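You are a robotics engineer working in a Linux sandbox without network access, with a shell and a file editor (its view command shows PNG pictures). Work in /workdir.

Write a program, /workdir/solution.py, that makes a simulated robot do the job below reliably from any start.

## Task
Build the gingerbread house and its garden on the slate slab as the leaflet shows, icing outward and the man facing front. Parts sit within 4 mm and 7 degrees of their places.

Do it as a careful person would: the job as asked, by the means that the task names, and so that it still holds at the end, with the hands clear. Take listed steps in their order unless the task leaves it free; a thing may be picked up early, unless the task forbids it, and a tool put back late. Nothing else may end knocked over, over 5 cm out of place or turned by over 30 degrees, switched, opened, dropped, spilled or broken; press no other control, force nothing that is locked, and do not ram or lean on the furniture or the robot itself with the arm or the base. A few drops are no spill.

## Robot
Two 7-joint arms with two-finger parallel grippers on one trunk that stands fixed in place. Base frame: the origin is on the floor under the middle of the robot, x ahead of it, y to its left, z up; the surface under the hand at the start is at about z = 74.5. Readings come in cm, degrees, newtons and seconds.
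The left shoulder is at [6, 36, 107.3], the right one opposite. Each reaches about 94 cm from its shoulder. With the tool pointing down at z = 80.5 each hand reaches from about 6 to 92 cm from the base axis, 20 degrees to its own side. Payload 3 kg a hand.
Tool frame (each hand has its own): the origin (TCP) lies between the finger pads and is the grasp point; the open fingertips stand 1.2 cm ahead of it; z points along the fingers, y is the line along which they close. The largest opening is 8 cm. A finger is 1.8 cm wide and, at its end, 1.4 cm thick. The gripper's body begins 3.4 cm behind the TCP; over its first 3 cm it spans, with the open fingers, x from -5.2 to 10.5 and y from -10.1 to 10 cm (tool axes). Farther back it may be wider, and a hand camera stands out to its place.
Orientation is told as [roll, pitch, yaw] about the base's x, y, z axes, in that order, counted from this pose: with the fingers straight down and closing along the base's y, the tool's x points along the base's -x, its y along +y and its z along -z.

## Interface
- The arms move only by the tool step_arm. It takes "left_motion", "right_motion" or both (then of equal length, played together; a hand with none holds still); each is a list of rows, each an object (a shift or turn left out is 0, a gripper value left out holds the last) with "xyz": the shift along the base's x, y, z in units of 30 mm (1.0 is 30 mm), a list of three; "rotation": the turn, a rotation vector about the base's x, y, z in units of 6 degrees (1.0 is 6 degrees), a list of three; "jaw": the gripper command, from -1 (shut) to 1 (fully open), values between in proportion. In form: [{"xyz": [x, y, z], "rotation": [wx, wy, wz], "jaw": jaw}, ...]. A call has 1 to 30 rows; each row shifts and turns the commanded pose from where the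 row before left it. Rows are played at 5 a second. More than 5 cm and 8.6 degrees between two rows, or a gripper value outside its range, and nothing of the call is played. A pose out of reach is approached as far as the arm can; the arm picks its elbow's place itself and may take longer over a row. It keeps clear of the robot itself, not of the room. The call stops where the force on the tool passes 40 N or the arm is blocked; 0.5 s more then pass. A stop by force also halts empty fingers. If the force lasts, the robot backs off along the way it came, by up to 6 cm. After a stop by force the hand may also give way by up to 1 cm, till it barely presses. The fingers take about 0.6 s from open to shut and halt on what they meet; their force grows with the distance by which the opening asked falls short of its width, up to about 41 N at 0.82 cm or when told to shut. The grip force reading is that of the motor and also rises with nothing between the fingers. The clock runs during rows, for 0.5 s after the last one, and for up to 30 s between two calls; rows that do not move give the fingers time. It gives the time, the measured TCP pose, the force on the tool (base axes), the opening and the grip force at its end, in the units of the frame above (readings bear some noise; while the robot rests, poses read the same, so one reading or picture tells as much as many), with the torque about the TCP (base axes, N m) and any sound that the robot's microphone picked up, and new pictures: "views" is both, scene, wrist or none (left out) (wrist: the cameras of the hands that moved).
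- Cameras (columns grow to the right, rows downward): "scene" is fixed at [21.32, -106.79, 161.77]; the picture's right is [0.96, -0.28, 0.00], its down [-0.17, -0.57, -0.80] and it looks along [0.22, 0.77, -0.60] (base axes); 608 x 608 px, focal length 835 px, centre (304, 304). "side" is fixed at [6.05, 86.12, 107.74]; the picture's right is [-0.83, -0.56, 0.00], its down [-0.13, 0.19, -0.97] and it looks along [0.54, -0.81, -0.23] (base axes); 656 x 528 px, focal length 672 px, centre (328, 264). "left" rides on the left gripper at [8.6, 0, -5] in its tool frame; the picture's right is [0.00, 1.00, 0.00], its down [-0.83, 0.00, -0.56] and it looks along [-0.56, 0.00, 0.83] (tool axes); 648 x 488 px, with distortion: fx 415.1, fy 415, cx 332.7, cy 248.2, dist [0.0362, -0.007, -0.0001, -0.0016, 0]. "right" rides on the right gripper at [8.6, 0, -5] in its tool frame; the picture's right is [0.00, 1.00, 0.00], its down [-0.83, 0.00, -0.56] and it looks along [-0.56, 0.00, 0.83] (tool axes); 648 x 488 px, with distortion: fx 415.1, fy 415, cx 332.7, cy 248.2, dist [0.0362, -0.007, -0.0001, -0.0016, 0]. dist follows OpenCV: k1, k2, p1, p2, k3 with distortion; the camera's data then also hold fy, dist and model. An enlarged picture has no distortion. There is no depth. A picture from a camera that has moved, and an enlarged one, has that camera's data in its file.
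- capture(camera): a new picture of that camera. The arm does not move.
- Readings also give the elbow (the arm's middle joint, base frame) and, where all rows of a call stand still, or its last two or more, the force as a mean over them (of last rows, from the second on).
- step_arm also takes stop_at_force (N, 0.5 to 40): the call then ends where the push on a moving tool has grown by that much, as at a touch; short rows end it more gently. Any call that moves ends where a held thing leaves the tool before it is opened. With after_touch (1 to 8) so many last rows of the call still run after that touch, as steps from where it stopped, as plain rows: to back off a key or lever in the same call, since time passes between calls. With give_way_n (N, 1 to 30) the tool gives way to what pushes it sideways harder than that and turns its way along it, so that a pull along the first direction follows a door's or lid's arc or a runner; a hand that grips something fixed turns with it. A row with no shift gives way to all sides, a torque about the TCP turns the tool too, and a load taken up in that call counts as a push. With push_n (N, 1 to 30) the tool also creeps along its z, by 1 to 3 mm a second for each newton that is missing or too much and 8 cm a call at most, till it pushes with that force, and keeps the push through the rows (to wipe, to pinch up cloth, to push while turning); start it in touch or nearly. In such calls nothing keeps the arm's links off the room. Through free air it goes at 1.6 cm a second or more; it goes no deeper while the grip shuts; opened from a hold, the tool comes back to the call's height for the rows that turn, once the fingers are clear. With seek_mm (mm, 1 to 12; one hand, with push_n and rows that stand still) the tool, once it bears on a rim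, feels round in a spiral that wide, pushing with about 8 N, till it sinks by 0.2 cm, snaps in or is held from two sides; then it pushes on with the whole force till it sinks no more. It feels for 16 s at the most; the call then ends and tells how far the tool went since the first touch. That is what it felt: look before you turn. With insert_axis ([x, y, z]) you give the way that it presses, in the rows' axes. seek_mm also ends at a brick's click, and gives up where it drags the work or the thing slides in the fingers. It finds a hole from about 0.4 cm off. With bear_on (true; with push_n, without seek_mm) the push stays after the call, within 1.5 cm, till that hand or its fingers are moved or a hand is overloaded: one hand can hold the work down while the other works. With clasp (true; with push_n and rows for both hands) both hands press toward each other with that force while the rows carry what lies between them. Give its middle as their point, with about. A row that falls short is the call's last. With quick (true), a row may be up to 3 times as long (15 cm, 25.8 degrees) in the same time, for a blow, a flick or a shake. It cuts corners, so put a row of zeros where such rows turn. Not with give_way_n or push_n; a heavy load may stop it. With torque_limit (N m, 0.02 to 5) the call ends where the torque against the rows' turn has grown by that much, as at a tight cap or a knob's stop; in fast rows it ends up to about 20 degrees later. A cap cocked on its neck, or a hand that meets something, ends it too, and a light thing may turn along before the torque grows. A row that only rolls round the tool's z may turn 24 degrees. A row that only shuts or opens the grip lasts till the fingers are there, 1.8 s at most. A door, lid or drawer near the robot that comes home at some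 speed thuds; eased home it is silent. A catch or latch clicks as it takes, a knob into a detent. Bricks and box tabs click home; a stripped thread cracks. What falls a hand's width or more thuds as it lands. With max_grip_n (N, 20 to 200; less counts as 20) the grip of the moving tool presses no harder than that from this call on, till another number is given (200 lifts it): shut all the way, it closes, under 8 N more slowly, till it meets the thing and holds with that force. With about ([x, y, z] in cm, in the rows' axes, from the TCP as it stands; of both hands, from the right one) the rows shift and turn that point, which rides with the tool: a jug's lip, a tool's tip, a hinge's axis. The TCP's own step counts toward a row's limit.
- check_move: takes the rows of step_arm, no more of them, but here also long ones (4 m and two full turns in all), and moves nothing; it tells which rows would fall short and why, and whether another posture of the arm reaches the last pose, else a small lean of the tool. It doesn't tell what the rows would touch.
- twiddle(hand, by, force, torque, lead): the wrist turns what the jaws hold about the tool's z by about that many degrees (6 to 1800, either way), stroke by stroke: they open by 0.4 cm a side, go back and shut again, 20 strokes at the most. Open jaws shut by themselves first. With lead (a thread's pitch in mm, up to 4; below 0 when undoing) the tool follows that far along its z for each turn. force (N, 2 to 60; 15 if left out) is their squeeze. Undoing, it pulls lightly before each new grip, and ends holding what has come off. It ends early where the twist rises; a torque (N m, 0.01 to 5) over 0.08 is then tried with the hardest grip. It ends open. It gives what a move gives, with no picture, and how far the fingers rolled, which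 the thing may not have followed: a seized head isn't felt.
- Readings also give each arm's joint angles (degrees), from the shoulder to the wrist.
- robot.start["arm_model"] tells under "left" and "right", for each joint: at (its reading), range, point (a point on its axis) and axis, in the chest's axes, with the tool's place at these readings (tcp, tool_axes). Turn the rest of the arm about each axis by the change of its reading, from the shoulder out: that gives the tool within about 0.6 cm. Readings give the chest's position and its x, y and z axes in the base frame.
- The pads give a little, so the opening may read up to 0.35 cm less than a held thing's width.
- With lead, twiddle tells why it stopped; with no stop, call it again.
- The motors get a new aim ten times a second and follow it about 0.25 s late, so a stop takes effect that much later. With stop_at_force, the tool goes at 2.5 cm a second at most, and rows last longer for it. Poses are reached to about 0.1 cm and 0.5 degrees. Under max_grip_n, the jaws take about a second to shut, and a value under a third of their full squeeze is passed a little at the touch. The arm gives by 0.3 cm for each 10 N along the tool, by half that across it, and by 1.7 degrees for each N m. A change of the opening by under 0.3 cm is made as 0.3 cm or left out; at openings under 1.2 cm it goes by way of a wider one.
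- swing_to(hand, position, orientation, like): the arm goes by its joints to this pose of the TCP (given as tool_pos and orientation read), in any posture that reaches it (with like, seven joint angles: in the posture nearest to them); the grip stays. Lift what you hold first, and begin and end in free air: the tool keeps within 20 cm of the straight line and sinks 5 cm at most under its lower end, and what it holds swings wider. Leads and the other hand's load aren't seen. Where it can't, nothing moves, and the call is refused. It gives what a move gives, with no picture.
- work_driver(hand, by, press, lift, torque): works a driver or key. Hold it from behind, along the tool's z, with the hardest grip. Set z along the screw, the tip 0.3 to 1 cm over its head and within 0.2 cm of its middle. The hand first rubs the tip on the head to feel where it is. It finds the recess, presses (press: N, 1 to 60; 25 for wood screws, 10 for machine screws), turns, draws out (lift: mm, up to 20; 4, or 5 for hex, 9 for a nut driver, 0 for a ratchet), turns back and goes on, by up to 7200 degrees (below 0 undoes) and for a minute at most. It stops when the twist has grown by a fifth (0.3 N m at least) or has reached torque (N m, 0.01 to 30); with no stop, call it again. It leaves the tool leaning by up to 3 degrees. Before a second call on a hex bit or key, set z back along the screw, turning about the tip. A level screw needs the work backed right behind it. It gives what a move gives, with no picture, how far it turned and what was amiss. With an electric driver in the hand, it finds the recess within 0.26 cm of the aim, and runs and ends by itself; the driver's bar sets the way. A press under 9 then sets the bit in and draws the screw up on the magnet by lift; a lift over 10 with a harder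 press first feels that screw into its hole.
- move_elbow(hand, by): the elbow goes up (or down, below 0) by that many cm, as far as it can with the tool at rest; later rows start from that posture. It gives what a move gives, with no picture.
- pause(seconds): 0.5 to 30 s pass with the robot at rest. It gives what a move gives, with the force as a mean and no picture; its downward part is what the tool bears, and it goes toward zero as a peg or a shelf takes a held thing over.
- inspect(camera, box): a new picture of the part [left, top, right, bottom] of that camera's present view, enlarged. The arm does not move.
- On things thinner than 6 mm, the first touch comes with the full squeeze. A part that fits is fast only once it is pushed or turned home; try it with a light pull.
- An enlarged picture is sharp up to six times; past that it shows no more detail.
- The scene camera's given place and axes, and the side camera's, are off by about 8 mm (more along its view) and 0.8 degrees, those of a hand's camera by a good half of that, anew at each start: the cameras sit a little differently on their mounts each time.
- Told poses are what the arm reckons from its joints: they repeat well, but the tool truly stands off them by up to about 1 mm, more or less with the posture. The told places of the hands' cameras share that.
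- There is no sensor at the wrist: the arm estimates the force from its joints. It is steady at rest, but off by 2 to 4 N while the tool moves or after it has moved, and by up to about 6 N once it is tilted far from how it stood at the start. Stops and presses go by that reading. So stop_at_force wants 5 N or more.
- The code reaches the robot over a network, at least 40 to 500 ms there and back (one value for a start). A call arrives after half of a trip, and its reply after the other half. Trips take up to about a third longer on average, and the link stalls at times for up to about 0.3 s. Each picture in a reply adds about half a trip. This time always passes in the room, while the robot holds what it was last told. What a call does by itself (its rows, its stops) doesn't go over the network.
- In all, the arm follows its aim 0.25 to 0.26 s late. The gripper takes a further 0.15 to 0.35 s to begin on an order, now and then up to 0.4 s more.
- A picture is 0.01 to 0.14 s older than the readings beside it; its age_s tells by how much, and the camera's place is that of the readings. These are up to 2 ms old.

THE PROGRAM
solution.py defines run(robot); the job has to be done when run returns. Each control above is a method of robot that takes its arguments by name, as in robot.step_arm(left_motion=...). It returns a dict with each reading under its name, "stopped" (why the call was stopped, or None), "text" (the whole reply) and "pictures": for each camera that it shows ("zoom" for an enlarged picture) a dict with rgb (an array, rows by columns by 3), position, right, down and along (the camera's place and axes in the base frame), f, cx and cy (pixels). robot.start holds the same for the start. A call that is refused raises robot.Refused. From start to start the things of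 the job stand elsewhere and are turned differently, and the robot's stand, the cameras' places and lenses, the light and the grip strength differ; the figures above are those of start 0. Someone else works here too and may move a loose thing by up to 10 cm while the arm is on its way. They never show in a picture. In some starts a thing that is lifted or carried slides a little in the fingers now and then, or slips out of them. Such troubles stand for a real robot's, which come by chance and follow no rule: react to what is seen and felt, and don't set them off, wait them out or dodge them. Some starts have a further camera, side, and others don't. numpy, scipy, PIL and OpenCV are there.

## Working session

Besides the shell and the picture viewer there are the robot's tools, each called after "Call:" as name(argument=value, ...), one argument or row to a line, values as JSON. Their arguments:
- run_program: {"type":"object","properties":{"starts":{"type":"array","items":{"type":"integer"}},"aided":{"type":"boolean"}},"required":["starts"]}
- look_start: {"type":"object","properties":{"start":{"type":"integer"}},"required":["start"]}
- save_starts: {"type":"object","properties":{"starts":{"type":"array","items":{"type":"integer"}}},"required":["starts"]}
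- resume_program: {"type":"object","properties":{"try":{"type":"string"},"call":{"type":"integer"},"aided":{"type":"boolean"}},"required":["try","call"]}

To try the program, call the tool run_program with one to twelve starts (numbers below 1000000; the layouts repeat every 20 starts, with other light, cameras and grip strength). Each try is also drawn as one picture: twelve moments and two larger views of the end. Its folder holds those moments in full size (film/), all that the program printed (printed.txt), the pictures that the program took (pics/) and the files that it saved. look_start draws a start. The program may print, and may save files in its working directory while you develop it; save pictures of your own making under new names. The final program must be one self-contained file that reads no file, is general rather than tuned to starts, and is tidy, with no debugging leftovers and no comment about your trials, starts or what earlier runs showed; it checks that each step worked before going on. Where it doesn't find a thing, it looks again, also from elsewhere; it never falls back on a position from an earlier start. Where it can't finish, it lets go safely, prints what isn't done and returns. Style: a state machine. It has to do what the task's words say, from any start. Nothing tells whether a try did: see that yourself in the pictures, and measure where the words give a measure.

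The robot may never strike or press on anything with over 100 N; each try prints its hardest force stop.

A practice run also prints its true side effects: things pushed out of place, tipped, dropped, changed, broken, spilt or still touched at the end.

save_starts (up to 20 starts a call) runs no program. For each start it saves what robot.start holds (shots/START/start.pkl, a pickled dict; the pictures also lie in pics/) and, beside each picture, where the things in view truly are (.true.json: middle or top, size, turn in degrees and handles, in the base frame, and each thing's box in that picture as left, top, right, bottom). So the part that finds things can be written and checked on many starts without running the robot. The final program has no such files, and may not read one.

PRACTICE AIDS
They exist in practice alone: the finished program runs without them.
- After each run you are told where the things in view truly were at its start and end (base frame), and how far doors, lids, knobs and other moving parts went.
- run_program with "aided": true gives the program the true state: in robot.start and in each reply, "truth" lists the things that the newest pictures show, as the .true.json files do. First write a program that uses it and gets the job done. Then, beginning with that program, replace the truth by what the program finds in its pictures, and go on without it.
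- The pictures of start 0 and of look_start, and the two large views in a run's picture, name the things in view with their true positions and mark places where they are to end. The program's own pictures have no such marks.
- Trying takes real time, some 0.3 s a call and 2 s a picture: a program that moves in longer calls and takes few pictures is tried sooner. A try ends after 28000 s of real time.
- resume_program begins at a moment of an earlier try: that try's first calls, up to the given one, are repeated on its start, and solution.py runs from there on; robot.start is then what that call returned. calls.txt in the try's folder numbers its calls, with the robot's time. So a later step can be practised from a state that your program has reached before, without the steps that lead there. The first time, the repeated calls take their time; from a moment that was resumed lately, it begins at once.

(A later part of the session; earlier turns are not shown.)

```bash
cd /workdir && cat src/a_geometry.py src/b_shapes.py
```

```text
"""Builds the gingerbread house and its garden on the slate slab.

Lengths are in cm and angles in degrees. Poses are 4 x 4 matrices.
"""
from collections import defaultdict
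from dataclasses import dataclass
from functools import cached_property, lru_cache
from itertools import islice, product

import cv2
import numpy as np
from scipy.optimize import least_squares
from scipy.spatial.transform import Rotation


# ---------------------------------------------------------------- geometry

UP = np.array([0.0, 0.0, 1.0])


def shift(x=0.0, y=0.0, z=0.0):
    pose = np.eye(4)
    pose[:3, 3] = x, y, z
    return pose


def turn(axes, degrees):
    pose = np.eye(4)
    pose[:3, :3] = Rotation.from_euler(axes, degrees, degrees=True).as_matrix()
    return pose


def frame(x, y, z, origin=(0, 0, 0)):
    """The pose with these axes, made exactly orthonormal."""
    pose = shift(*origin)
    pose[:3, :3] = Rotation.from_matrix(np.array([x, y, z], float).T).as_matrix()
    return pose


def twist(vector):
    """The pose for a shift and a rotation vector."""
    pose = shift(*vector[:3])
    pose[:3, :3] = cv2.Rodrigues(np.radians(np.array(vector[3:], float)))[0]
    return pose


def untwist(pose):
    return np.r_[pose[:3, 3], Rotation.from_matrix(pose[:3, :3]).as_rotvec(degrees=True)]


def inverse(pose):
    result = np.eye(4)
    result[:3, :3] = pose[:3, :3].T
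    result[:3, 3] = -pose[:3, :3].T @ pose[:3, 3]
    return result


def apply(pose, points):
    return np.asarray(points, float) @ pose[:3, :3].T + pose[:3, 3]


def unit(vectors):
    vectors = np.asarray(vectors, float)
    return vectors / np.maximum(np.linalg.norm(vectors, axis=-1, keepdims=True), 1e-9)


def moved(pose, step):
    """The pose shifted along the base's axes."""
    return shift(*step) @ pose


def difference(start, end):
    """Shift and rotation vector from one pose to another, in the base's axes."""
    rotation = Rotation.from_matrix(end[:3, :3] @ start[:3, :3].T)
    return np.r_[end[:3, 3] - start[:3, 3], rotation.as_rotvec(degrees=True)]


def advanced(pose, step):
    """The pose after a shift and a turn about its own origin, in the base's axes."""
    result = twist(np.r_[0, 0, 0, step[3:]]) @ pose
    result[:3, 3] = pose[:3, 3] + step[:3]
    return result


def gap(a, b):
    """Distance and angle between two poses."""
    step = difference(a, b)
    return np.linalg.norm(step[:3]), np.linalg.norm(step[3:])


def heading(vector):
    return np.degrees(np.arctan2(vector[1], vector[0]))


def wrapped(degrees):
    return (degrees + 180.0) % 360.0 - 180.0


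def arc(x, y, radius, first=0.0, last=360.0, count=16):
    angles = np.radians(np.linspace(first, last, count, endpoint=last - first < 360))
    return [(x + radius * np.cos(a), y + radius * np.sin(a)) for a in angles]


def mirrored(half):
    """A whole outline from its right half, which runs from the bottom to the top."""
    return list(half) + [(-x, y) for x, y in reversed(half) if abs(x) > 1e-6]


def rectangle(x0, x1, y0, y1):
    return [(x0, y0), (x1, y0), (x1, y1), (x0, y1)]


def spaced(a, b, step):
    """Points spread evenly between two others, without the ends."""
    count = max(1, round(np.linalg.norm(np.subtract(b, a)) / step))
    return np.add(a, np.outer((np.arange(count) + 0.5) / count, np.subtract(b, a)))


def outline_distance(outline, points):
    """Signed distance from a polygon, negative inside."""
    side = np.roll(outline, -1, axis=0) - outline
    offset = points[:, None, :] - outline
    along = np.clip((offset * side).sum(2) / (side * side).sum(1), 0, 1)
    distance = np.linalg.norm(offset - along[..., None] * side, axis=2).min(1)
    straddles = (offset[..., 1] >= 0) != (offset[..., 1] >= side[:, 1])
    to_left = (side[:, 0] * offset[..., 1] > side[:, 1] * offset[..., 0]) == (side[:, 1] > 0)
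    return np.where((straddles & to_left).sum(1) % 2, -distance, distance)


class Prism:
    """An outline in the xy plane of a pose, drawn out along its z from low to high."""

    def __init__(self, outline, low, high, pose=np.eye(4), colour=None):
        outline = np.array(outline, float)
        clockwise = cv2.contourArea(outline.astype(np.float32), oriented=True) < 0
        self.outline = outline[::-1] if clockwise else outline
        self.low, self.high, self.pose, self.colour = low, high, pose, colour
        self.box = np.array([[*outline.min(0), low], [*outline.max(0), high]])
        self.to_own = inverse(pose)
        self.corners = apply(pose, [(x, y, z) for z in (low, high) for x, y in self.outline])

    def own_distance(self, points):
        across = outline_distance(self.outline, points[:, :2])
        along = np.maximum(self.low - points[:, 2], points[:, 2] - self.high)
        outside = np.hypot(np.maximum(across, 0), np.maximum(along, 0))
        return outside + np.minimum(np.maximum(across, along), 0)

    def distance(self, points, reach=3.0):
        """Signed distances of the points; exact up to the reach."""
        points = apply(self.to_own, points)
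        distance = np.maximum(self.box[0] - points, points - self.box[1]).max(1)
        near = distance < reach
        distance[near] = self.own_distance(points[near])
        return distance

    def hides(self, points, eye, margin=0.0):
        """Which of the points cannot be seen from the eye for this prism."""
        points = apply(self.to_own, points)
        ray = apply(self.to_own, eye) - points
        ray[np.abs(ray) < 1e-9] = 1e-9
        a, b = (self.box[0] - margin - points) / ray, (self.box[1] + margin - points) / ray
        enter = np.maximum(np.minimum(a, b).max(1), 0)
        leave = np.minimum(np.maximum(a, b).min(1), 1)
        hidden = enter < leave
        if hidden.any():
            steps = np.linspace(enter[hidden], leave[hidden], 14)[1:-1, :, None]
            samples = (points[hidden] + steps * ray[hidden]).reshape(-1, 3)
            hidden[hidden] = (self.own_distance(samples).reshape(12, -1) < margin).any(0)
        return hidden

    def edges(self, step):
        """Points on the edges, with the edge's direction and the normals of its two faces."""
        found = []
        corners = np.c_[self.outline, np.zeros(len(self.outline))]
        ways = unit(np.roll(corners, -1, axis=0) - corners)
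        normals = np.cross(ways, UP)
        for i, corner in enumerate(corners):
            for height, face in ((self.low, -UP), (self.high, UP)):
                for point in spaced(corner, corners[(i + 1) % len(corners)], step):
                    found.append((point + height * UP, ways[i], normals[i], face))
            for point in spaced(corner + self.low * UP, corner + self.high * UP, step / 2):
                found.append((point, UP, normals[i], normals[i - 1]))
        found = np.array(found) @ self.pose[:3, :3].T
        found[:, 0] += self.pose[:3, 3]
        return found

    def faces(self, step):
        """Points on the faces, with their normals."""
        found = []
        grid = np.stack(np.meshgrid(*[spaced([a], [b], step)[:, 0] for a, b in self.box.T[:2]]), -1)
        grid = grid.reshape(-1, 2)
        for point in grid[outline_distance(self.outline, grid) < -0.1]:
            found += [((*point, self.low), -UP), ((*point, self.high), UP)]
        for a, b in zip(self.outline, np.roll(self.outline, -1, axis=0)):
            normal = np.cross(unit([*(b - a), 0]), UP)
            for height in spaced([self.low], [self.high], step)[:, 0]:
                found += [((*point, height), normal) for point in spaced(a, b, step)]
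        found = np.array(found) @ self.pose[:3, :3].T
        found[:, 0] += self.pose[:3, 3]
        return found


# ---------------------------------------------------------------- the kit

TABLE_HEIGHT = 74.5
THICKNESS = 0.7
SLAB_THICKNESS = 1.4
BOARD_THICKNESS = 0.8
CLIP_HEIGHT = 0.8
PITCH = 40.0
FACING = turn("x", 90)
FRONT = shift(y=-THICKNESS / 2) @ FACING
BACK = turn("z", 180) @ FRONT
PALE = ("white", "yellow")


@dataclass
class Mark:
    """A decoration on a face: its edges and points that have its colour."""
    colour: str
    edges: np.ndarray
    spots: np.ndarray
    radius: float


def mark(colour, face, rim, outward, spots, radius, height):
    def lifted(points, z=height):
        return apply(face, np.c_[points, np.full(len(points), z)])

    normal = face[:3, 2]
    outward = np.c_[outward, np.zeros(len(outward))] @ face[:3, :3].T
    edges = [(p, np.cross(normal, o), normal, o) for p, o in zip(lifted(rim), outward)]
    spots = [(p, normal) for p in lifted(spots, max(height, 0.08))]
    return Mark(colour, np.array(edges), np.array(spots), radius)


def dot(colour, face, x, y, radius, height=0.04):
    outward = np.array(arc(0, 0, 1, 10, 370, int(6 + 14 * radius)))
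    spots = arc(x, y, radius * 0.55, 45, 405, 4) if radius > 0.7 else [(x, y)]
    return mark(colour, face, (x, y) + radius * outward, outward, spots, radius, height)


def piping(face, line, width=0.17):
    """A line of white icing."""
    line = np.array(line, float)
    pieces = [(p, unit(b - a)) for a, b in zip(line, line[1:]) for p in spaced(a, b, 0.6)]
    middle, way = np.array(pieces).transpose(1, 0, 2)
    outward = np.r_[way, -way] @ np.array([[0, 1], [-1, 0]])
    rim = np.r_[middle, middle] + outward * width / 2
    return mark("white", face, rim, outward, middle, width / 2, 0.05)


def zigzag(face, half_length, y, swing, period):
    count = round(4 * half_length / period) + 1
    xs = np.linspace(-half_length, half_length, count)
    return piping(face, [(x, y + swing * (-1) ** i) for i, x in enumerate(xs)])


def window(x, z):
    return [dot("yellow", FRONT, x, z, 1.0), piping(FRONT, arc(x, z, 1.09, 0, 359.9, 15))]


class Shape:
    """Solids and marks of one kind of thing, sampled for fitting and for clearance checks."""

    def __init__(self, solids, marks=(), step=0.35):
        self.solids, self.colour = solids, solids[0].colour
        pieces = [(s.edges(step), s.colour, np.inf) for s in solids] + [(m.edges, m.colour, m.radius) for m in marks]
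        self.edges = np.concatenate([edges for edges, _, _ in pieces])
        self.girth = np.concatenate([[radius] * len(edges) for edges, _, radius in pieces])
        self.brighter = np.concatenate([[colour in PALE] * len(edges) for edges, colour, _ in pieces])
        self.painted = np.isfinite(self.girth)
        faces = [s.faces(1.7 * step) for s in solids]
        self.skin = np.concatenate([self.edges[~self.painted, 0]] + [f[:, 0] for f in faces])
        self.box = np.array([self.skin.min(0), self.skin.max(0)])
        self.middle = self.box.mean(0)
        self.radius = np.linalg.norm(self.box[1] - self.middle)
        point, _, a, b = solids[0].edges(1.2).transpose(1, 0, 2)
        halo = point + 0.9 * unit(a + b)
        self.halo = halo[self.distance(halo) > 0.55]

        self.spots = {}
        for solid, spots in zip(solids, faces):
            for decoration in marks:
                distances = np.linalg.norm(spots[:, None, 0] - decoration.spots[:, 0], axis=2)
                spots = spots[distances.min(1) > min(decoration.radius, 0.4) + 0.2]
            self.add_spots(solid.colour, spots)
        for decoration in marks:
            self.add_spots(decoration.colour, decoration.spots)

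    def add_spots(self, colour, spots):
        self.spots[colour] = np.concatenate([self.spots.get(colour, spots[:0]), spots])

    def with_bare_back(self):
        """Notes that the face behind the icing has none."""
        iced = np.concatenate([spots for colour, spots in self.spots.items() if colour in PALE])
        self.add_spots("bare", np.stack([iced[:, 0] - (THICKNESS + 0.08) * iced[:, 1], -iced[:, 1]], 1))
        return self

    def distance(self, points):
        return np.min([solid.distance(points) for solid in self.solids], axis=0)


def biscuit(half, colour, marks):
    """A flat part: x runs along it, z up from its foot, and its icing faces -y."""
    body = Prism(mirrored(half), -THICKNESS / 2, THICKNESS / 2, FACING, colour)
    return Shape([body], marks).with_bare_back() if colour == "brown" else Shape([body], marks)


def slot(x, mouth, end):
    """The outline of a slot with a chamfered mouth, from its left lip to its right lip."""
    throat = mouth + 0.35 * np.sign(end - mouth)
    return [(x - 0.62, mouth), (x - 0.42, throat), (x - 0.42, end),
            (x + 0.42, end), (x + 0.42, throat), (x + 0.62, mouth)]


def wall():
    half = [(6.2, 0), (6.2, 6)] + slot(4.5, 6, 2.95)[::-1]
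    return biscuit(half, "brown", window(-1.9, 3.1) + window(1.9, 3.1) + [zigzag(FRONT, 3.6, 5.3, 0.2, 1.2)])


def gable(with_door):
    door = [(0.7, 4.4), (1.4, 3.4), (1.4, 0)] if with_door else []
    ear = [(6.2, 6), (6.65, 6.536), (6.037, 7.05), (5.587, 6.514)]
    marks = window(0, 7.4)
    for x in (-2.8, 2.8):
        marks += [dot(colour, FRONT, x, z, 0.35) for colour, z in (("red", 2), ("green", 3.5), ("red", 5))]
    if with_door:
        marks.append(piping(FRONT, mirrored([(1.7, 0.15), (1.7, 3.5), (0.92, 4.68)])))
    return biscuit(door + slot(4.5, 0, 3.05) + [(6.2, 0)] + ear + [(0, 11.2)], "brown", marks)


def tree(tall):
    tiers = [(2.8, 0), (2.8, 0.9), (1.7, 2.7), (2.3, 2.7), (1.3, 4.6), (1.8, 4.6)]
    if tall:
        half = slot(0, 0, 3.25)[3:] + tiers + [(0.15, 8)]
    else:
        half = tiers + [(1.12, 6)] + slot(0, 6, 3.15)[:2:-1]
    marks = [dot("red" if tall else "white", face, side * x, z, 0.22)
             for face in (FRONT, BACK) for side in (-1, 1) for x, z in ((1.8, 1.37), (1.3, 3.28), (1.0, 4.98))]
    return biscuit(half, "green", marks)


def man():
    half = [(0, 1.2), (0.6, 0), (1.9, 0), (1.9, 0.5), (1.0, 2.3), (1.0, 3.3)]
    half += arc(1.79, 3.95, 0.65, -90, 90, 7) + arc(0, 5.5, 1.1, -55, 90, 9)
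    marks = [dot("red", FRONT, 0, z, 0.24) for z in (2.33, 3.13, 3.93)]
    for side in (-1, 1):
        marks += [dot("white", FRONT, side * 0.4, 5.85, 0.16), piping(FRONT, [(side * 1.8, 3.4), (side * 1.8, 4.45)])]
    return biscuit(half, "brown", marks)


def fence():
    half = [(3.2, 0), (3.2, 2.6), (2.4, 3.4), (1.6, 2.6), (0.8, 3.4), (0, 2.6)]
    return biscuit(half, "brown", [piping(FRONT, [(x, 1.0), (x, 2.78)], 0.19) for x in (-2.4, -0.8, 0.8, 2.4)])


def roof():
    """x runs down the slope, y along the ridge and z out from the underside."""
    top = shift(z=THICKNESS)
    marks = [dot("green", top, 0, y, 0.5) for y in (-5, -2.7, 2.7, 5)]
    marks += [zigzag(top @ turn("z", 90), 6, y, 0.3 * np.sign(y), 1.5) for y in (-2.8, -1.5, 1.5, 2.8)]
    return Shape([Prism(rectangle(-3.6, 3.6, -6.5, 6.5), 0, THICKNESS, colour="brown"),
                  Prism(arc(0, 0, 0.88), THICKNESS, THICKNESS + 1.35, colour="red")], marks).with_bare_back()


def stick():
    """y runs along the stick's axis."""
    return Shape([Prism(arc(0, 0, 0.5, count=20), -6.5, 6.5, FACING, "white")], step=0.5)


def clips(place, start, end):
    """The pair of U-shaped clips that holds a part's foot."""
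    def profile(inner):
        return [(inner, 0), (inner + 0.5, 0), (inner + 0.5, 0.71), (inner + 0.42, CLIP_HEIGHT),
                (inner + 0.22, CLIP_HEIGHT), (inner, 0.5)]

    bars = []
    for flip in (0, 180):
        half = place @ turn("z", flip)
        bars.append(Prism(profile(end + 0.08), -0.4, 0.4, half @ FACING, "white"))
        for low, high in ((start + 0.03, end + 0.48), (-end - 0.48, -start - 0.03)):
            bars.append(Prism(profile(0.4), low, high, half @ turn("z", 90) @ FACING, "white"))
    return bars


# Places in the slab's frame: x to the right, y to the back, z up from its top.
SIDES = {"left": -1, "right": 1}
WALL_PLACES = {name: shift(4.5 * side, 2.5) @ turn("z", 90 * side) for name, side in SIDES.items()}
TREE_PLACES = {name: shift(11.3 * side, 4) for name, side in SIDES.items()}
ROOF_PLACES = {name: shift(y=2.5) @ turn("z", 90 - 90 * side) @ shift(2.829, 0, 8.828) @ turn("y", PITCH)
               for name, side in SIDES.items()}
MAN_PLACE, FENCE_PLACE, STICK_PLACE = shift(-8.5, -7), shift(8.5, -7), shift(0, 2.5, 11.84)


def slab():
    solids = [Prism(rectangle(-15.5, 15.5, -10.5, 10.5), -SLAB_THICKNESS, 0, colour="grey")]
    for side in SIDES:
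        solids += clips(WALL_PLACES[side], 5.2, 6.2) + clips(TREE_PLACES[side], 1.2, 2.8)
    solids += clips(MAN_PLACE, 0.6, 1.9) + clips(FENCE_PLACE, 1.6, 3.2)
    return Shape(solids, [dot("yellow", np.eye(4), 0, y, 0.79, 0.03) for y in (-4.5, -6.6, -8.7)], step=0.4)


def leaflet_zone():
    """The room behind the slab in which the leaflet leans back on its stand, in the slab's frame."""
    side_view = [(22.5, -SLAB_THICKNESS), (55, -SLAB_THICKNESS), (50, 26), (35, 26)]
    return Shape([Prism(side_view, -24, 30, turn("z", 90) @ FACING)], step=1.2)


SHAPES = {"slab": slab(), "leaflet": leaflet_zone(), "wall": wall(), "door gable": gable(True), "plain gable": gable(False),
          "roof": roof(), "stick": stick(), "short tree": tree(False), "tall tree": tree(True),
          "man": man(), "fence": fence()}
RAILS = Prism(rectangle(-6.3, 6.3, -0.8, 0.8), 0, 0.8)


@lru_cache(maxsize=None)
def finger_solids(opening):
    """The two fingers in the tool's frame: first their ends, then their shanks."""
    y = opening / 2
    end = mirrored([(0.89, -0.65), (0.89, 0.9), (0.5, 1.2)])
    shank = [(y + 1.5, -0.6), (y + 2.65, -2.5), (y + 2.65, -3.5), (y + 1.2, -3.5), (y + 1.2, -2.3), (y + 0.6, -0.6)]
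    return ([Prism(end, y, y + 1.45, turn("z", side) @ FACING) for side in (0, 180)]
            + [Prism(shank, -0.95, 0.95, turn("z", side) @ FACING) for side in (90, -90)])


HAND_BODY = [Prism(mirrored([(3.2, -12), (2.5, -6), (1.9, -3.4)]), -10.3, 10.3, FACING),
             Prism(rectangle(-5.3, -2.5, -8.4, -4.3), -1.8, 1.8, FACING),
             Prism([(7.4, -6.2), (9.6, -4.6), (11.3, -7.1), (9.2, -8.6), (2.8, -10.1), (2.8, -8.8)],
                   -1.5, 1.5, FACING),
             Prism(arc(0, 0, 5.5, count=12), -30, -11)]
```

```bash
cd /workdir && cat src/c_arm.py src/d_fit.py
```

```text
# ---------------------------------------------------------------- the arms

FINGERS_DOWN = turn("y", 180)
FULL_OPENING = 8.0
GRIP_FORCE = 20.0
MAX_ROWS = 30
JOINT_MARGIN = 6.0
CAMERA_PLACE = frame((0, 1, 0), (-0.827, 0, -0.562), (-0.562, 0, 0.827), (8.6, 0, -5))


class Trouble(Exception):
    """A step did not work."""


class Slipped(Trouble):
    """The held part has left the fingers."""


class Chain:
    """The kinematics of one arm."""

    def __init__(self, model, chest):
        self.rest, self.limits = np.array(model["at"]), np.array(model["range"])
        self.points = apply(chest, model["point"])
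        self.axes = np.array(model["axis"]) @ chest[:3, :3].T
        self.tool = chest @ frame(*model["tool_axes"], model["tcp"])
        self.shoulder = self.points[0]

    def forward(self, joints):
        """The tool's pose, and a point on and the direction of each joint's axis."""
        pose, points, axes = np.eye(4), np.empty((7, 3)), np.empty((7, 3))
        for i, angle in enumerate(np.radians(joints - self.rest)):
            points[i], axes[i] = pose[:3, :3] @ self.points[i] + pose[:3, 3], pose[:3, :3] @ self.axes[i]
            step = np.eye(4)
            step[:3, :3] = cv2.Rodrigues(self.axes[i] * angle)[0]
            step[:3, 3] = self.points[i] - step[:3, :3] @ self.points[i]
            pose = pose @ step
        return pose @ self.tool, points, axes

    def solve(self, goal):
        """Joint angles that reach the pose with the elbow up, or None."""
        joints = np.array([heading(goal[:3, 3] - self.shoulder) * self.axes[0, 2], 10, 0, 110, 0, 60, 0])
        left = self.forward(joints)[0][:3, :3].T @ goal[:3, :3]
        roll = np.degrees(np.arctan2(left[1, 0] - left[0, 1], left[0, 0] + left[1, 1]))
        joints[6] = roll * np.sign(self.axes[6] @ self.tool[:3, 2])
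        free = [0, 1, 3, 4, 5, 6]
        for _ in range(25):
            tool, points, axes = self.forward(joints)
            error = difference(tool, goal)
            if np.abs(error).max() < 0.03:
                joints[6] = wrapped(joints[6] - self.limits[6].mean()) + self.limits[6].mean()
                spare = np.minimum(joints - self.limits[:, 0], self.limits[:, 1] - joints)
                return joints if spare.min() > JOINT_MARGIN and joints[3] > 35 else None
            jacobian = np.c_[np.radians(np.cross(axes, tool[:3, 3] - points)), axes][free]
            step = np.linalg.solve(jacobian @ jacobian.T + 1e-4 * np.eye(6), jacobian @ error)
            joints[free] += step * min(1, 25 / np.abs(step).max())
        return None

    def spheres(self, joints):
        """Centres and radii of spheres that cover the arm and its hand."""
        tool, points, _ = self.forward(joints)
        line = [points[0], points[3], points[4], apply(tool, (0, 0, -21)), apply(tool, (0, 0, -10))]
        links = np.concatenate([np.linspace(a, b, count)
                                for a, b, count in zip(line, line[1:], (5, 7, 2, 3))])
        hand = apply(tool, [(0, -7, -7), (0, 7, -7), (8.5, 0, -7), (0, 0, -2)])
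        return np.r_[links, hand], np.r_[np.full(len(links), 7.0), np.full(len(hand), 4.5)]


class Arm:
    """One arm with its gripper and its camera."""

    def __init__(self, robot, side):
        self.robot, self.side = robot, side
        chest = frame(*robot.start["chest axes"], robot.start["chest position"])
        self.chain = Chain(robot.start["arm_model"][side], chest)
        self.mount = np.eye(4)
        self.cast = np.array([0.08, 0.07])
        self.held = None
        self.in_hand = None
        self.read(robot.start)
        self.aim = self.pose

    def read(self, reply):
        self.pose = (shift(*reply[f"{self.side}_tool_pos"])
                     @ turn("xyz", reply[f"{self.side}_orientation"]) @ FINGERS_DOWN)
        self.joints = np.array(reply[f"{self.side}_joint angles"])
        self.opening = reply[f"{self.side}_grip_width"]
        if self.held:
            self.held.pose = self.pose @ self.in_hand

    def finish(self, reply, aim):
        """Takes in the reply to a motion, and tells whether it ran to its end."""
        self.read(reply)
        self.aim = self.pose if reply["stopped"] else aim
        if self.held and (self.opening < 0.3 or "left the" in (reply["stopped"] or "")):
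            raise Slipped(f"the {self.held.kind} slipped out of the fingers")
        return not reply["stopped"]

    def move(self, goal, pace=3.0, **options):
        """Goes in a straight line, by so many cm a row. False where it was stopped."""
        step = difference(self.aim, goal)
        count = int(max(np.linalg.norm(step[:3]) / pace, np.linalg.norm(step[3:]) / min(8, 6 * pace))) + 1
        step = step / count
        row = {"xyz": list(step[:3] / 3), "rotation": list(step[3:] / 6)}
        for done in range(0, count, MAX_ROWS):
            rows = [row] * min(MAX_ROWS, count - done)
            reply = self.robot.step_arm(**{f"{self.side}_motion": rows}, **options)
            if not self.finish(reply, advanced(self.aim, step * len(rows))):
                return False
        return True

    def swing(self, goal, joints):
        """Goes by the joints. False where it was refused or stopped."""
        orientation = Rotation.from_matrix((goal @ FINGERS_DOWN)[:3, :3]).as_euler("xyz", degrees=True)
        try:
            reply = self.robot.swing_to(hand=self.side, position=list(goal[:3, 3]),
                                        orientation=list(orientation), like=list(joints))
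        except self.robot.Refused:
            return False
        return self.finish(reply, goal)

    def set_jaws(self, opening):
        row = {"jaw": 2 * opening / FULL_OPENING - 1}
        self.read(self.robot.step_arm(**{f"{self.side}_motion": [row]}, max_grip_n=GRIP_FORCE))

    def solids(self):
        """The hand's solids, each with the pose that it is given in."""
        return [(solid, self.pose) for solid in HAND_BODY + finger_solids(round(self.opening, 2))]

    def camera_pose(self, picture):
        """Where the camera is, by the picture's told axes and the calibrated mount."""
        told = frame(picture["right"], picture["down"], picture["along"])
        told[:3, 3] = self.pose[:3, 3] + (told @ inverse(CAMERA_PLACE))[:3, :3] @ CAMERA_PLACE[:3, 3]
        return told @ self.mount


def looking(target, distance, azimuth, elevation, roll=0.0):
    """The tool's pose whose camera looks at the target, along that heading and so far down."""
    camera = turn("z", azimuth) @ turn("y", elevation) @ frame((0, 1, 0), (0, 0, 1), (1, 0, 0)) @ turn("z", roll)
    return shift(*target) @ camera @ shift(z=-distance) @ inverse(CAMERA_PLACE)


# ---------------------------------------------------------------- fitting shapes to pictures

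@dataclass(eq=False)
class Thing:
    kind: str
    pose: np.ndarray

    @property
    def shape(self):
        return SHAPES[self.kind]

    @property
    def middle(self):
        return apply(self.pose, self.shape.middle)

    def solids(self):
        return [(solid, self.pose) for solid in self.shape.solids]


class View:
    """A picture, the camera's pose (x right, y down, z ahead) and the hands that may hide things."""

    def __init__(self, picture, pose, hands, cast):
        self.rgb = picture["rgb"].astype(np.float32)
        self.pose, self.hands, self.cast = pose, hands, cast
        self.focal = np.array([picture["f"], picture.get("fy", picture["f"])])
        self.centre = np.array([picture["cx"], picture["cy"]]) - 0.5
        self.distortion = picture.get("dist", np.zeros(5))
        self.size = np.array(self.rgb.shape[1::-1])
        self.blurs = {}

    @property
    def eye(self):
        return self.pose[:3, 3]

    def project(self, points):
        local = (points - self.eye) @ self.pose[:3, :3]
        x, y = np.moveaxis(local[..., :2] / np.maximum(local[..., 2:], 1e-3), -1, 0)
        k1, k2, p1, p2, _ = self.distortion
        r2 = np.minimum(x * x + y * y, 2.0)
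        radial = 1 + k1 * r2 + k2 * r2 * r2
        x, y = (x * radial + 2 * p1 * x * y + p2 * (r2 + 2 * x * x),
                y * radial + 2 * p2 * x * y + p1 * (r2 + 2 * y * y))
        return np.stack([x, y], -1) * self.focal + self.centre

    def contains(self, pixels, border=3):
        return ((pixels > border) & (pixels < self.size - 1 - border)).all(-1)

    def shows(self, points, blockers, margin=0.15):
        """Which points are in the picture and not behind a hand or one of the blockers."""
        shown = self.contains(self.project(points))
        for solid, pose in self.hands + blockers:
            if shown.any():
                to_own = inverse(pose)
                shown[shown] = ~solid.hides(apply(to_own, points[shown]), apply(to_own, self.eye), margin)
        return shown

    def sample(self, pixels, blur):
        if blur not in self.blurs:
            self.blurs[blur] = cv2.GaussianBlur(self.rgb, (0, 0), blur)
        return cv2.remap(self.blurs[blur], pixels.astype(np.float32), None, cv2.INTER_LINEAR,
                         borderMode=cv2.BORDER_REPLICATE)

    def lookup(self, image, points):
        pixels = np.clip(self.project(points) + 0.5, 0, self.size - 1).astype(int)
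        return image[pixels[..., 1], pixels[..., 0]]

    def cover(self, solids):
        """A mask of the picture where these solids are."""
        mask = np.zeros(self.size[::-1], np.uint8)
        for solid, pose in solids:
            corners = apply(pose, solid.corners)
            if ((corners - self.eye) @ self.pose[:3, 2]).min() > 1:
                low, high = np.split(self.project(corners).round().astype(np.int32), 2)
                sides = np.stack([low, high, np.roll(high, 1, 0), np.roll(low, 1, 0)], 1)
                for polygon in [low, high, *sides]:
                    cv2.fillPoly(mask, [polygon], 1)
        return cv2.dilate(mask, None) > 0

    @cached_property
    def tint(self):
        """For each pixel, the logarithms of red over green and of green over blue."""
        return -np.diff(np.log(cv2.GaussianBlur(self.rgb, (0, 0), 0.6) + 6), axis=2)

    @cached_property
    def scale(self):
        """Pixels for each cm at the table."""
        return self.focal[0] * max(-self.pose[2, 2], 0.5) / (self.eye[2] - TABLE_HEIGHT)

    @cached_property
    def colours(self):
        """How much each pixel looks like each of the kit's colours, from 0 to 1."""
        def ramp(values, none, full):
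            return np.clip((values - none) / (full - none), 0, 1).astype(np.float32)

        red, yellow = np.moveaxis(self.tint - self.cast, 2, 0)
        blue = cv2.GaussianBlur(self.rgb[..., 2], (0, 0), 0.6) + 10
        around = cv2.morphologyEx(blue, cv2.MORPH_OPEN, disc(0.9 * self.scale))
        maps = {"brown": ramp(red - yellow / 2, 0.12, 0.18) * ramp(red, 0.26, 0.36),
                "green": ramp(red, 0.05, -0.12) * ramp(yellow, 0.15, 0.3),
                "red": ramp(red - yellow / 2, 0.38, 0.55),
                "yellow": ramp(yellow - red, 0.22, 0.38) * ramp(red, -0.05, 0.05),
                "grey": ramp(np.hypot(red, yellow), 0.17, 0.1) * ramp(blue, 40, 60),
                "white": ramp(blue / around, 1.15, 1.45) * ramp(yellow, 0.5, 0.3)}
        maps["bare"] = 1 - cv2.dilate(np.maximum(maps["white"], maps["yellow"]), disc(0.1 * self.scale))
        return maps


def disc(radius):
    return cv2.getStructuringElement(cv2.MORPH_ELLIPSE, (2 * round(radius) + 1,) * 2)


def visible_edges(shape, pose, view, blockers):
    """Indices of the shape's edge points that the view shows, with a weight and a side for each."""
    eye = apply(inverse(pose), view.eye)
    point, way, a, b = shape.edges.transpose(1, 0, 2)
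    sight = unit(eye - point)
    facing_a, facing_b = (sight * a).sum(1), (sight * b).sum(1)
    outline = np.where(shape.painted, facing_a > 0.3, facing_a * facing_b < 0)
    crease = ~shape.painted & (np.minimum(facing_a, facing_b) > 0.15) & ((a * b).sum(1) < 0.6)
    chosen = np.flatnonzero((outline | crease) & (np.abs((sight * way).sum(1)) < 0.93))
    outward = np.where(shape.painted[:, None], b, unit(a + b))
    lifted = point + 0.04 * np.where(shape.painted[:, None], a, outward)
    chosen = chosen[view.contains(view.project(apply(pose, point[chosen])))]
    for solid in shape.solids:
        chosen = chosen[~solid.hides(lifted[chosen], eye, 0.01)]
    chosen = chosen[view.shows(apply(pose, (lifted + 0.3 * sight)[chosen]), blockers)]
    return chosen, outline[chosen], outward[chosen]


@dataclass
class Matches:
    """For each edge point of a shape, the strongest edges of a picture near it."""
    slopes: np.ndarray
    offsets: np.ndarray
    strengths: np.ndarray
    weights: np.ndarray
    noise: np.ndarray


def match_edges(shape, pose, view, blockers, pivot, spread, slack):
    """Searches across each visible edge, as far as the spread of the pose may have moved it."""
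    chosen, outline, outward = visible_edges(shape, pose, view, blockers)
    if len(chosen) < 4:
        return None
    points = apply(pose, shape.edges[chosen, 0])
    ways, outward = shape.edges[chosen, 1] @ pose[:3, :3].T, outward @ pose[:3, :3].T
    across = unit(np.cross(ways, points - view.eye))
    across *= np.sign((across * outward).sum(1) + 1e-9)[:, None]
    pixels = view.project(points)
    along = unit(view.project(points + 0.01 * ways) - pixels)
    normal = along @ np.array([[0, 1], [-1, 0]])
    scale = ((view.project(points + 0.01 * across) - pixels) * normal).sum(1) * 100
    normal, scale = normal * np.sign(scale)[:, None], np.abs(scale)

    own = across @ pivot[:3, :3]
    slopes = np.c_[own, np.radians(np.cross(apply(inverse(pivot), points), own))]
    reach = np.median(scale * (2.5 * np.linalg.norm(slopes * spread, axis=1) + slack)) + 3
    step = 0.7 * 2 ** int(np.clip(np.log2(max(reach / 28, np.median(scale) / 60, 1)) + 0.5, 0, 3))
    ticks = step * np.arange(-int(reach / step) - 2, int(reach / step) + 3)
    lines = pixels[:, None] + ticks[:, None] * normal[:, None]
    profile = np.mean([view.sample(lines + k * step * along[:, None], step) for k in (-1.7, 0, 1.7)], axis=0)
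    change = profile[:, 2:] - profile[:, :-2]
    contrast = np.linalg.norm(change, axis=2) / (profile[:, 1:-1].mean(2) + 40)
    before, peak, after = contrast[:, :-2], contrast[:, 1:-1], contrast[:, 2:]
    offsets = ticks[2:-2] + step * (before - after) / np.minimum(2 * (before - 2 * peak + after), -1e-9)
    strengths = ((peak >= before) & (peak > after)) * peak ** 2 / (peak ** 2 + 0.09 ** 2)
    unexpected = (change[:, 1:-1].sum(2) > 0) == shape.brighter[chosen, None]
    strengths *= np.where(unexpected & outline[:, None], 0.45, 1.0)
    best = np.argsort(-strengths, axis=1)[:, :2 + int(min(len(ticks) / 10, 5))]
    breadth = shape.girth[chosen] * scale * (np.abs((across * outward).sum(1)) + 0.01)
    return Matches(slopes, np.take_along_axis(offsets, best, 1) / scale[:, None],
                   np.take_along_axis(strengths, best, 1),
                   np.where(outline, 1.0, 0.3) * np.minimum(breadth / 2.5, 1), np.hypot(0.025, 0.6 / scale))


@dataclass
class Fit:
    pose: np.ndarray
    support: float = 0.0
    seen: float = 0.0


def settle(matches, steps, so_far, spread, widths):
    """Draws each of the trial steps to the nearest strong edges; gives the best and its support."""
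    for width in widths:
        width = np.hypot(width, matches.noise)
        misses = matches.offsets - (steps @ matches.slopes.T)[..., None]
        likeness = matches.strengths * np.exp(-0.5 * (misses / width[:, None]) ** 2)
        nearest = likeness.argmax(2)[..., None]
        likeness, misses = (np.take_along_axis(a, nearest, 2)[..., 0] for a in (likeness, misses))
        weights = matches.weights * likeness / (likeness + 0.15) / width ** 2 / 3
        normal = np.einsum("mn,ni,nj->mij", weights, matches.slopes, matches.slopes, optimize=True)
        pull = (weights * misses) @ matches.slopes - (steps + so_far) / spread ** 2
        steps = steps + np.linalg.solve(normal + np.diag(spread ** -2.0), pull[..., None])[..., 0]
    score = np.log(likeness + 0.15) @ matches.weights / 3 - 0.5 * (((steps + so_far) / spread) ** 2).sum(1)
    best = score.argmax()
    return steps[best], np.average(likeness[best], weights=matches.weights)


def fit(shape, pose, views, spread, blockers=(), pivot=None):
    """The pose near the given one in which the shape's edges agree best with the pictures.

    The spread tells how far off the pose may be, along and about the axes of the pivot.
    """
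    spread = np.array(spread, float)
    pivot = shift(*apply(pose, shape.middle)) if pivot is None else pivot
    trials = np.random.default_rng(0).normal(size=(100, 6)) * spread
    rounds = [(1.0, 0.1, trials, [0.2, 0.2, 0.14, 0.1, 0.07, 0.05, 0.05]),
              (0.2, 0.15, trials[:12] * 0.2, [0.1, 0.07, 0.05, 0.03, 0.02]),
              (0.0, 0.1, trials[:1] * 0, [0.04, 0.02, 0.01, 0, 0, 0.03])]
    so_far, result = np.zeros(6), Fit(pose)
    for share, slack, steps, widths in rounds:
        found = [match_edges(shape, result.pose, view, list(blockers), pivot, share * spread, slack) for view in views]
        found = [m for m in found if m]
        if not found:
            return Fit(pose)
        count = min(m.offsets.shape[1] for m in found)
        thinning = 1 + sum(len(m.noise) for m in found) * len(steps) // 30000
        matches = Matches(*(np.concatenate(parts)[::thinning] for parts in zip(
            *[(m.slopes, m.offsets[:, :count], m.strengths[:, :count], m.weights, m.noise) for m in found])))
        step, support = settle(matches, np.r_[[np.zeros(6)], steps[1:]], so_far, spread, widths)
        so_far = so_far + step
        result = Fit(pivot @ twist(so_far) @ inverse(pivot) @ pose, support, matches.weights.sum())
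    return result
```

```bash
cd /workdir && cat src/e_find.py src/f_plan.py
```

```text
# ---------------------------------------------------------------- finding things

PLATES = ("wall", "door gable", "plain gable", "short tree", "tall tree", "man", "fence")
STICK_REST_HEIGHT = 1.3
CONVINCING = 0.35


def laid_out(kind):
    """How a thing lies or stands where it is laid out, but for its place and heading."""
    if kind == "slab":
        return [shift(z=TABLE_HEIGHT + SLAB_THICKNESS)]
    return [shift(z=TABLE_HEIGHT + BOARD_THICKNESS + (STICK_REST_HEIGHT if kind == "stick" else 0))]


def blockers_for(thing, others):
    """The solids that may hide the thing: those of the others, and the rails that it stands in."""
    solids = [s for other in others if other is not thing
              and np.linalg.norm(other.middle - thing.middle) < 22 + other.shape.radius for s in other.solids()]
    in_rails = abs(thing.pose[2, 3] - TABLE_HEIGHT - BOARD_THICKNESS) < 0.2 and thing.pose[2, 2] > 0.95
    return solids + ([(RAILS, thing.pose)] if thing.kind in PLATES and in_rails else [])


def few(items, count):
    return items[np.random.default_rng(0).permutation(len(items))[:count]]


def colour_agreement(thing, views, blockers):
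    """How well the pictures have the thing's colours where it would show them and not around it."""
    shape, hits = thing.shape, defaultdict(list)
    for view in views:
        hidden = view.cover(view.hands + [(solid, pose) for solid, pose in blockers if solid.colour == shape.colour]
                            + thing.solids())
        halo = apply(thing.pose, shape.halo)
        halo = halo[view.contains(view.project(halo)) & ~view.lookup(hidden, halo)]
        hits["halo"] += list(1 - view.lookup(view.colours[shape.colour], halo))
        for colour, spots in shape.spots.items():
            points, normals = apply(thing.pose, spots[:, 0]), spots[:, 1] @ thing.pose[:3, :3].T
            sight = unit(view.eye - points)
            chosen = few(np.flatnonzero((sight * normals).sum(1) > 0.2), 80)
            chosen = chosen[view.shows((points + 0.25 * sight)[chosen], blockers + thing.solids(), 0.0)]
            image = view.colours[colour]
            image = image if colour == "bare" else cv2.dilate(image, disc(0.1 * view.scale))
            hits[colour] += list(view.lookup(image, points[chosen]))
    weights = [min(len(found), 16) * (0.3 if colour == "red" else 1) for colour, found in hits.items()]
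    rates = [np.log(0.15 + 0.85 * np.mean(found)) if found else 0 for found in hits.values()]
    return np.exp(np.average(rates, weights=weights)) if hits[shape.colour] else 0.0


def refine(thing, views, others, spread, pivot=None):
    """The thing fitted to the pictures, and how convincing that is, from 0 to 1."""
    blockers = blockers_for(thing, others)
    result = fit(thing.shape, thing.pose, views, spread, blockers, pivot)
    fitted = Thing(thing.kind, result.pose)
    return fitted, result.support * min(1.0, result.seen / 25) * colour_agreement(fitted, views, blockers)


def rough_places(kind, rest, views, masks, count):
    """Poses on a grid of places and headings at which the colours are most like the thing's."""
    shape = SHAPES[kind]
    rest = shift(*-apply(rest, shape.middle)[:2]) @ rest
    anchor = UP * np.median(apply(rest, shape.spots[shape.colour][:, 0])[:, 2])
    pitch = 1.0 if kind == "slab" else 0.6
    cells = np.mgrid[15:90:pitch, -75:75:pitch, 0:1].reshape(3, -1).T
    evidence = [{colour: np.where(mask, 0.4, cv2.dilate(
        view.colours[colour], disc(view.scale * (0.1 if colour in (shape.colour, "bare") else pitch / 2))))
        for colour in shape.spots} for view, mask in zip(views, masks)]
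    at_anchor = np.array([view.lookup(cv2.dilate(maps[shape.colour], disc(0.6 * view.scale)), cells + anchor)
                          for view, maps in zip(views, evidence)])
    cells = few(cells[(at_anchor.max(0) > 0.7) & (at_anchor.min(0) > 0.3)], 2500)

    headings = np.arange(0, 360, 6 if kind == "slab" else 9)
    scores = np.zeros((len(headings), len(cells)))
    for view, maps in zip(views, evidence):
        inside = view.contains(view.project(cells + anchor), 0)
        places, sight = cells[inside, None], unit(view.eye - cells[inside] - anchor)
        for row, angle in zip(scores, headings):
            pose = turn("z", angle) @ rest
            row[inside] += 1.5 * (0.4 - view.lookup(maps[shape.colour], places + apply(pose, few(shape.halo, 24))).mean(1))
            for colour, spots in shape.spots.items():
                weight, spots = (3.0, few(spots, 50)) if colour == shape.colour else (2.5 / len(maps), few(spots, 16))
                facing = sight @ (spots[:, 1] @ pose[:3, :3].T).T > 0.15
                hits = view.lookup(maps[colour], places + apply(pose, spots[:, 0])) - (0.9 if colour == "bare" else 0.4)
                row[inside] += weight * (hits * facing).sum(1) / (facing.sum(1) + 1)

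    poses = []
    while len(poses) < count and scores.size and scores.max() > 0.8:
        angle, cell = np.unravel_index(scores.argmax(), scores.shape)
        poses.append(shift(*cells[cell]) @ turn("z", headings[angle]) @ rest)
        scores[np.ix_(np.abs(wrapped(headings - headings[angle])) < 25,
                      np.linalg.norm(cells - cells[cell], axis=1) < 1.5)] = 0
    return poses


def overlaps(thing, other):
    return (other.shape.distance(apply(inverse(other.pose) @ thing.pose, few(thing.shape.skin, 200))) < 0).mean() > 0.15


def identify(kinds, rests, views, known, lean=0.5):
    """Those of the wanted things that the pictures show, apart from the known ones; the clearest first."""
    found, kinds = [], list(kinds)
    while kinds:
        others, count, candidates = known + found, len(found), []
        masks = [view.cover(view.hands + [s for t in others if t.kind != "slab" for s in t.solids()]) for view in views]
        for mask in masks:
            mask[[0, -1]] = mask[:, [0, -1]] = True
        for kind in sorted(set(kinds)):
            for rest in rests(kind):
                candidates += [refine(Thing(kind, pose), views, others, (0.5, 0.5, lean / 2, lean, lean, 4))
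                               for pose in rough_places(kind, rest, views, masks, 8)]
        for thing, merit in sorted(candidates, key=lambda candidate: -candidate[1]):
            if merit > CONVINCING and thing.kind in kinds and not any(overlaps(thing, t) for t in known + found):
                thing.merit = merit
                found.append(thing)
                kinds.remove(thing.kind)
        if len(found) == count:
            break
    return found


# ---------------------------------------------------------------- planning

APPROACH = 4.5
MAX_TILT = 50.0

# Grips across a plate's edges: the middle (x, z), the closing line's angle from x, and the width.
EDGE_GRIPS = {"wall": [(x, 3.0, 90, 6.0) for x in (-2.5, 0, 2.5)],
              "door gable": [(side * 3.8, 2.0, 0, 4.8) for side in (-1, 1)],
              "plain gable": [(side * 5.7, 3.52, 90, 7.05) for side in (-1, 1)],
              "short tree": [(0, 3.0, 90, 6.0), (0, 0.5, 0, 5.6), (0, 4.6, 0, 3.6)],
              "tall tree": [(0, 4.6, 0, 3.6), (0, 2.7, 0, 4.6), (0, 0.5, 0, 5.6)],
              "man": [(0, 3.95, 0, 4.88), (0, 5.5, 0, 2.2)],
              "fence": [(0, 2.0, 0, 6.4), (0, 1.7, 90, 3.4)]}


@dataclass
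class Grip:
    """The tool's pose in a part's frame, the width between the pads, and how poor a hold it is."""
    pose: np.ndarray
    width: float
    cost: float

    def opening(self, play):
        return round(min(self.width + play, FULL_OPENING), 1)


def grips_about(centre, width, cost, backs):
    """Grips that close along the y of this pose, from all sides, with the tool held back by so much."""
    return [Grip(centre @ turn("y", angle) @ turn("z", flip) @ FINGERS_DOWN @ shift(z=-back), width, cost + extra)
            for angle in range(0, 360, 15) for flip in (0, 180) for back, extra in backs]


@lru_cache(maxsize=None)
def grips(kind):
    shape = SHAPES[kind]
    if kind == "stick":
        return [grip for y in (0, -3, 3) for grip in grips_about(
            shift(y=y) @ turn("z", 90), 1.0, abs(y) / 2, [(0.8, 0)])]
    if kind == "roof":
        knob = [grip for angle in (0, 90) for grip in grips_about(
            shift(z=THICKNESS + 0.8) @ turn("z", angle), 1.7, 0, [(0.6, 0), (0.85, 0.3), (1.1, 0.9)])]
        return knob + [grip for y in (0, -3.5, 3.5) for grip in grips_about(
            shift(0, y, THICKNESS / 2) @ turn("z", 90), 7.2, 2 + abs(y) / 4, [(0.3, 0), (0.95, 0.5)])]
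    found = []
    outline = shape.solids[0].outline
    pad = np.mgrid[-0.8:0.81:0.2, -0.8:0.81:0.2].reshape(2, -1).T
    for x, z in np.mgrid[-5.6:5.7:0.8, 0.6:11:0.6].reshape(2, -1).T:
        depth = outline_distance(outline, np.r_[[(x, z)], pad + (x, z)])
        covered = (depth < 0).mean()
        if covered > 0.35 and depth[0] > -1.5:
            found += grips_about(shift(x, 0, z), THICKNESS, 2 * (1 - covered) + abs(x) / 4, [(0.25, 0)])
    for x, z, angle, width in EDGE_GRIPS[kind]:
        centre = shift(x, 0, z) @ turn("y", angle) @ turn("z", 90)
        found += grips_about(centre, width, 1.2 + abs(x) / 4, [(0.3, 0), (0.65, 0.2), (0.95, 0.6)])
    return found


def equivalents(kind, pose):
    """The poses in which a part looks the same."""
    if kind == "stick":
        return [pose @ turn("z", flip) @ turn("y", roll) for flip in (0, 180) for roll in range(0, 360, 15)]
    return [pose, pose @ turn("z", 180)] if kind in ("roof", "short tree", "tall tree") else [pose]


def tilt(tool):
    return np.degrees(np.arccos(np.clip(-tool[2, 2], -1, 1)))


def skins(things):
    return np.concatenate([apply(thing.pose, thing.shape.skin) for thing in things] + [np.zeros((0, 3))])


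def room(solids, pose, points, reach=3.0):
    """The least distance from solids at this pose to the points and to the table, up to the reach."""
    corners = np.concatenate([solid.corners for solid in solids])
    local = apply(inverse(pose), points)
    local = local[((local > corners.min(0) - reach) & (local < corners.max(0) + reach)).all(1)]
    return min([reach, apply(pose, corners)[:, 2].min() - TABLE_HEIGHT]
               + [solid.distance(local, reach).min() for solid in solids if len(local)])


def crowding(tool, opening, points):
    """A cost for how little room the hand has at this pose and on its way there; infinite for none."""
    cost = 0.0
    for back in (0.0, 1.5, APPROACH):
        pose = tool @ shift(z=-back)
        body = room(HAND_BODY, pose, points, 1.2)
        fingers = room(finger_solids(opening), pose, points, 0.4) if body > 0.3 else 0.0
        if fingers < 0.07:
            return np.inf
        cost = max(cost, 2.5 * (1.2 - body) + 3 * (0.4 - fingers))
    return cost


def strain(arm, tool, rise):
    """A cost for how near the arm is to its limits at this pose and above it; infinite out of reach."""
    cost = 0.0
    for pose in (tool, moved(tool @ shift(z=-APPROACH), rise * UP)):
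        joints = arm.chain.solve(pose)
        if joints is None:
            return np.inf
        spare = min((joints - arm.chain.limits[:, 0]).min(), (arm.chain.limits[:, 1] - joints).min(), joints[3] - 30)
        cost = max(cost, (18 - spare) / 12, (15 - abs(joints[5])) * abs(joints[4]) / 400)
    return cost


@dataclass
class Plan:
    arm: Arm
    grip: Grip
    target: np.ndarray
    drop: float
    cost: float


def plan_transfer(arms, part, target, rise, others):
    """The best hand and grip to take the part where it is and to let it go at the target, or None."""
    around = skins(others)
    with_part = np.r_[around, skins([part])]
    options = []
    for goal in equivalents(part.kind, target):
        for grip in grips(part.kind):
            tilts = np.array([tilt(part.pose @ grip.pose), tilt(goal @ grip.pose)])
            if tilts.max() < MAX_TILT:
                options.append((grip.cost + (tilts ** 2).sum() / 2500, grip, goal))
    best, at_pick = Plan(None, None, None, 0.0, np.inf), {}
    for cost, grip, goal in sorted(options, key=lambda option: option[0]):
        if cost >= best.cost:
            break
        pick, place = part.pose @ grip.pose, goal @ grip.pose
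        if id(grip) not in at_pick:
            at_pick[id(grip)] = crowding(pick, grip.opening(2.0), with_part)
        cost += at_pick[id(grip)]
        if cost >= best.cost:
            continue
        cramped, drop = min((crowding(moved(place, drop * UP), grip.opening(1.0), around) + 2.5 * drop, drop)
                            for drop in (0.05, 0.35))
        for arm in arms if cost + cramped < best.cost else []:
            total = cost + cramped + strain(arm, pick, 3) + strain(arm, place, rise)
            total += np.linalg.norm(pick[:3, 3] - arm.chain.shoulder) / 60
            if total < best.cost:
                best = Plan(arm, grip, goal, drop, total)
    return best if best.arm else None


def arm_gap(arm, joints, other):
    (a, a_radii), (b, b_radii) = arm.chain.spheres(joints), other.chain.spheres(other.joints)
    return (np.linalg.norm(a[:, None] - b, axis=2) - a_radii[:, None] - b_radii).min()


def viewpoints(arm, other, thing, others):
    """Tool poses from which the arm's camera sees the thing well, the best first."""
    spots = np.concatenate([few(spots, 60 if colour == thing.shape.colour else 12)
                            for colour, spots in thing.shape.spots.items() if colour != "bare"])
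    points, normals = apply(thing.pose, spots[:, 0]), spots[:, 1] @ thing.pose[:3, :3].T
    blockers = other.solids() + blockers_for(thing, others)
    around, found = skins(others + [thing]), []
    for azimuth, elevation, distance in product(range(0, 360, 20), (25, 40, 55, 75), (28, 36)):
        tool = looking(thing.middle, distance, azimuth, elevation)
        joints = arm.chain.solve(tool)
        if joints is None or tool[0, 3] < 18 or arm_gap(arm, joints, other) < 5:
            continue
        eye = (tool @ CAMERA_PLACE)[:3, 3]
        sight = unit(eye - points)
        shown = np.clip((sight * normals).sum(1), 0, 0.7)
        for solid, pose in blockers:
            shown[solid.hides(apply(inverse(pose), points + 0.3 * sight), apply(inverse(pose), eye))] = 0
        score = shown.mean() * (1 - distance / 200) * (1 - np.abs(joints - arm.joints).max() / 800)
        found.append((score, tool))
    return (tool for _, tool in sorted(found, key=lambda option: -option[0])
            if room(HAND_BODY + finger_solids(FULL_OPENING), tool, around, 4) >= 4)


def routes(arm, other, goal, others):
    """Ways to the goal that are clear: up to one pose, by the joints to another, and down."""
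    around = skins(others)
    hand = HAND_BODY + finger_solids(round(arm.opening, 1))
    load = [(hand, np.eye(4))] + ([(arm.held.shape.solids, arm.in_hand)] if arm.held else [])
    corners = np.concatenate([apply(pose, solid.corners) for solids, pose in load for solid in solids])

    def raised(pose, height):
        return moved(pose, UP * max(0.0, TABLE_HEIGHT + height - apply(pose, corners)[:, 2].min()))

    def clear(joints):
        tool = arm.chain.forward(joints)[0]
        return (arm_gap(arm, joints, other) > least_gap
                and all(room(solids, tool @ pose, around, 2.5) >= 2.5 for solids, pose in load))

    least_gap = min(1.5, arm_gap(arm, arm.joints, other) - 0.5)
    final = arm.chain.solve(goal)
    if final is None or arm_gap(arm, final, other) < 3:
        return
    for height in (0, 6, 10, 14, 18, 23, 28):
        start, end = raised(arm.aim, height), raised(goal, height)
        first = arm.joints if gap(start, arm.aim)[0] < 0.01 else arm.chain.solve(start)
        last = arm.chain.solve(end)
        if first is not None and last is not None:
            count = int(gap(start, end)[0] / 2.5 + np.abs(last - first).max() / 12) + 3
            if all(clear(joints) for joints in np.linspace(first, last, count)):
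                yield start, end, last
```

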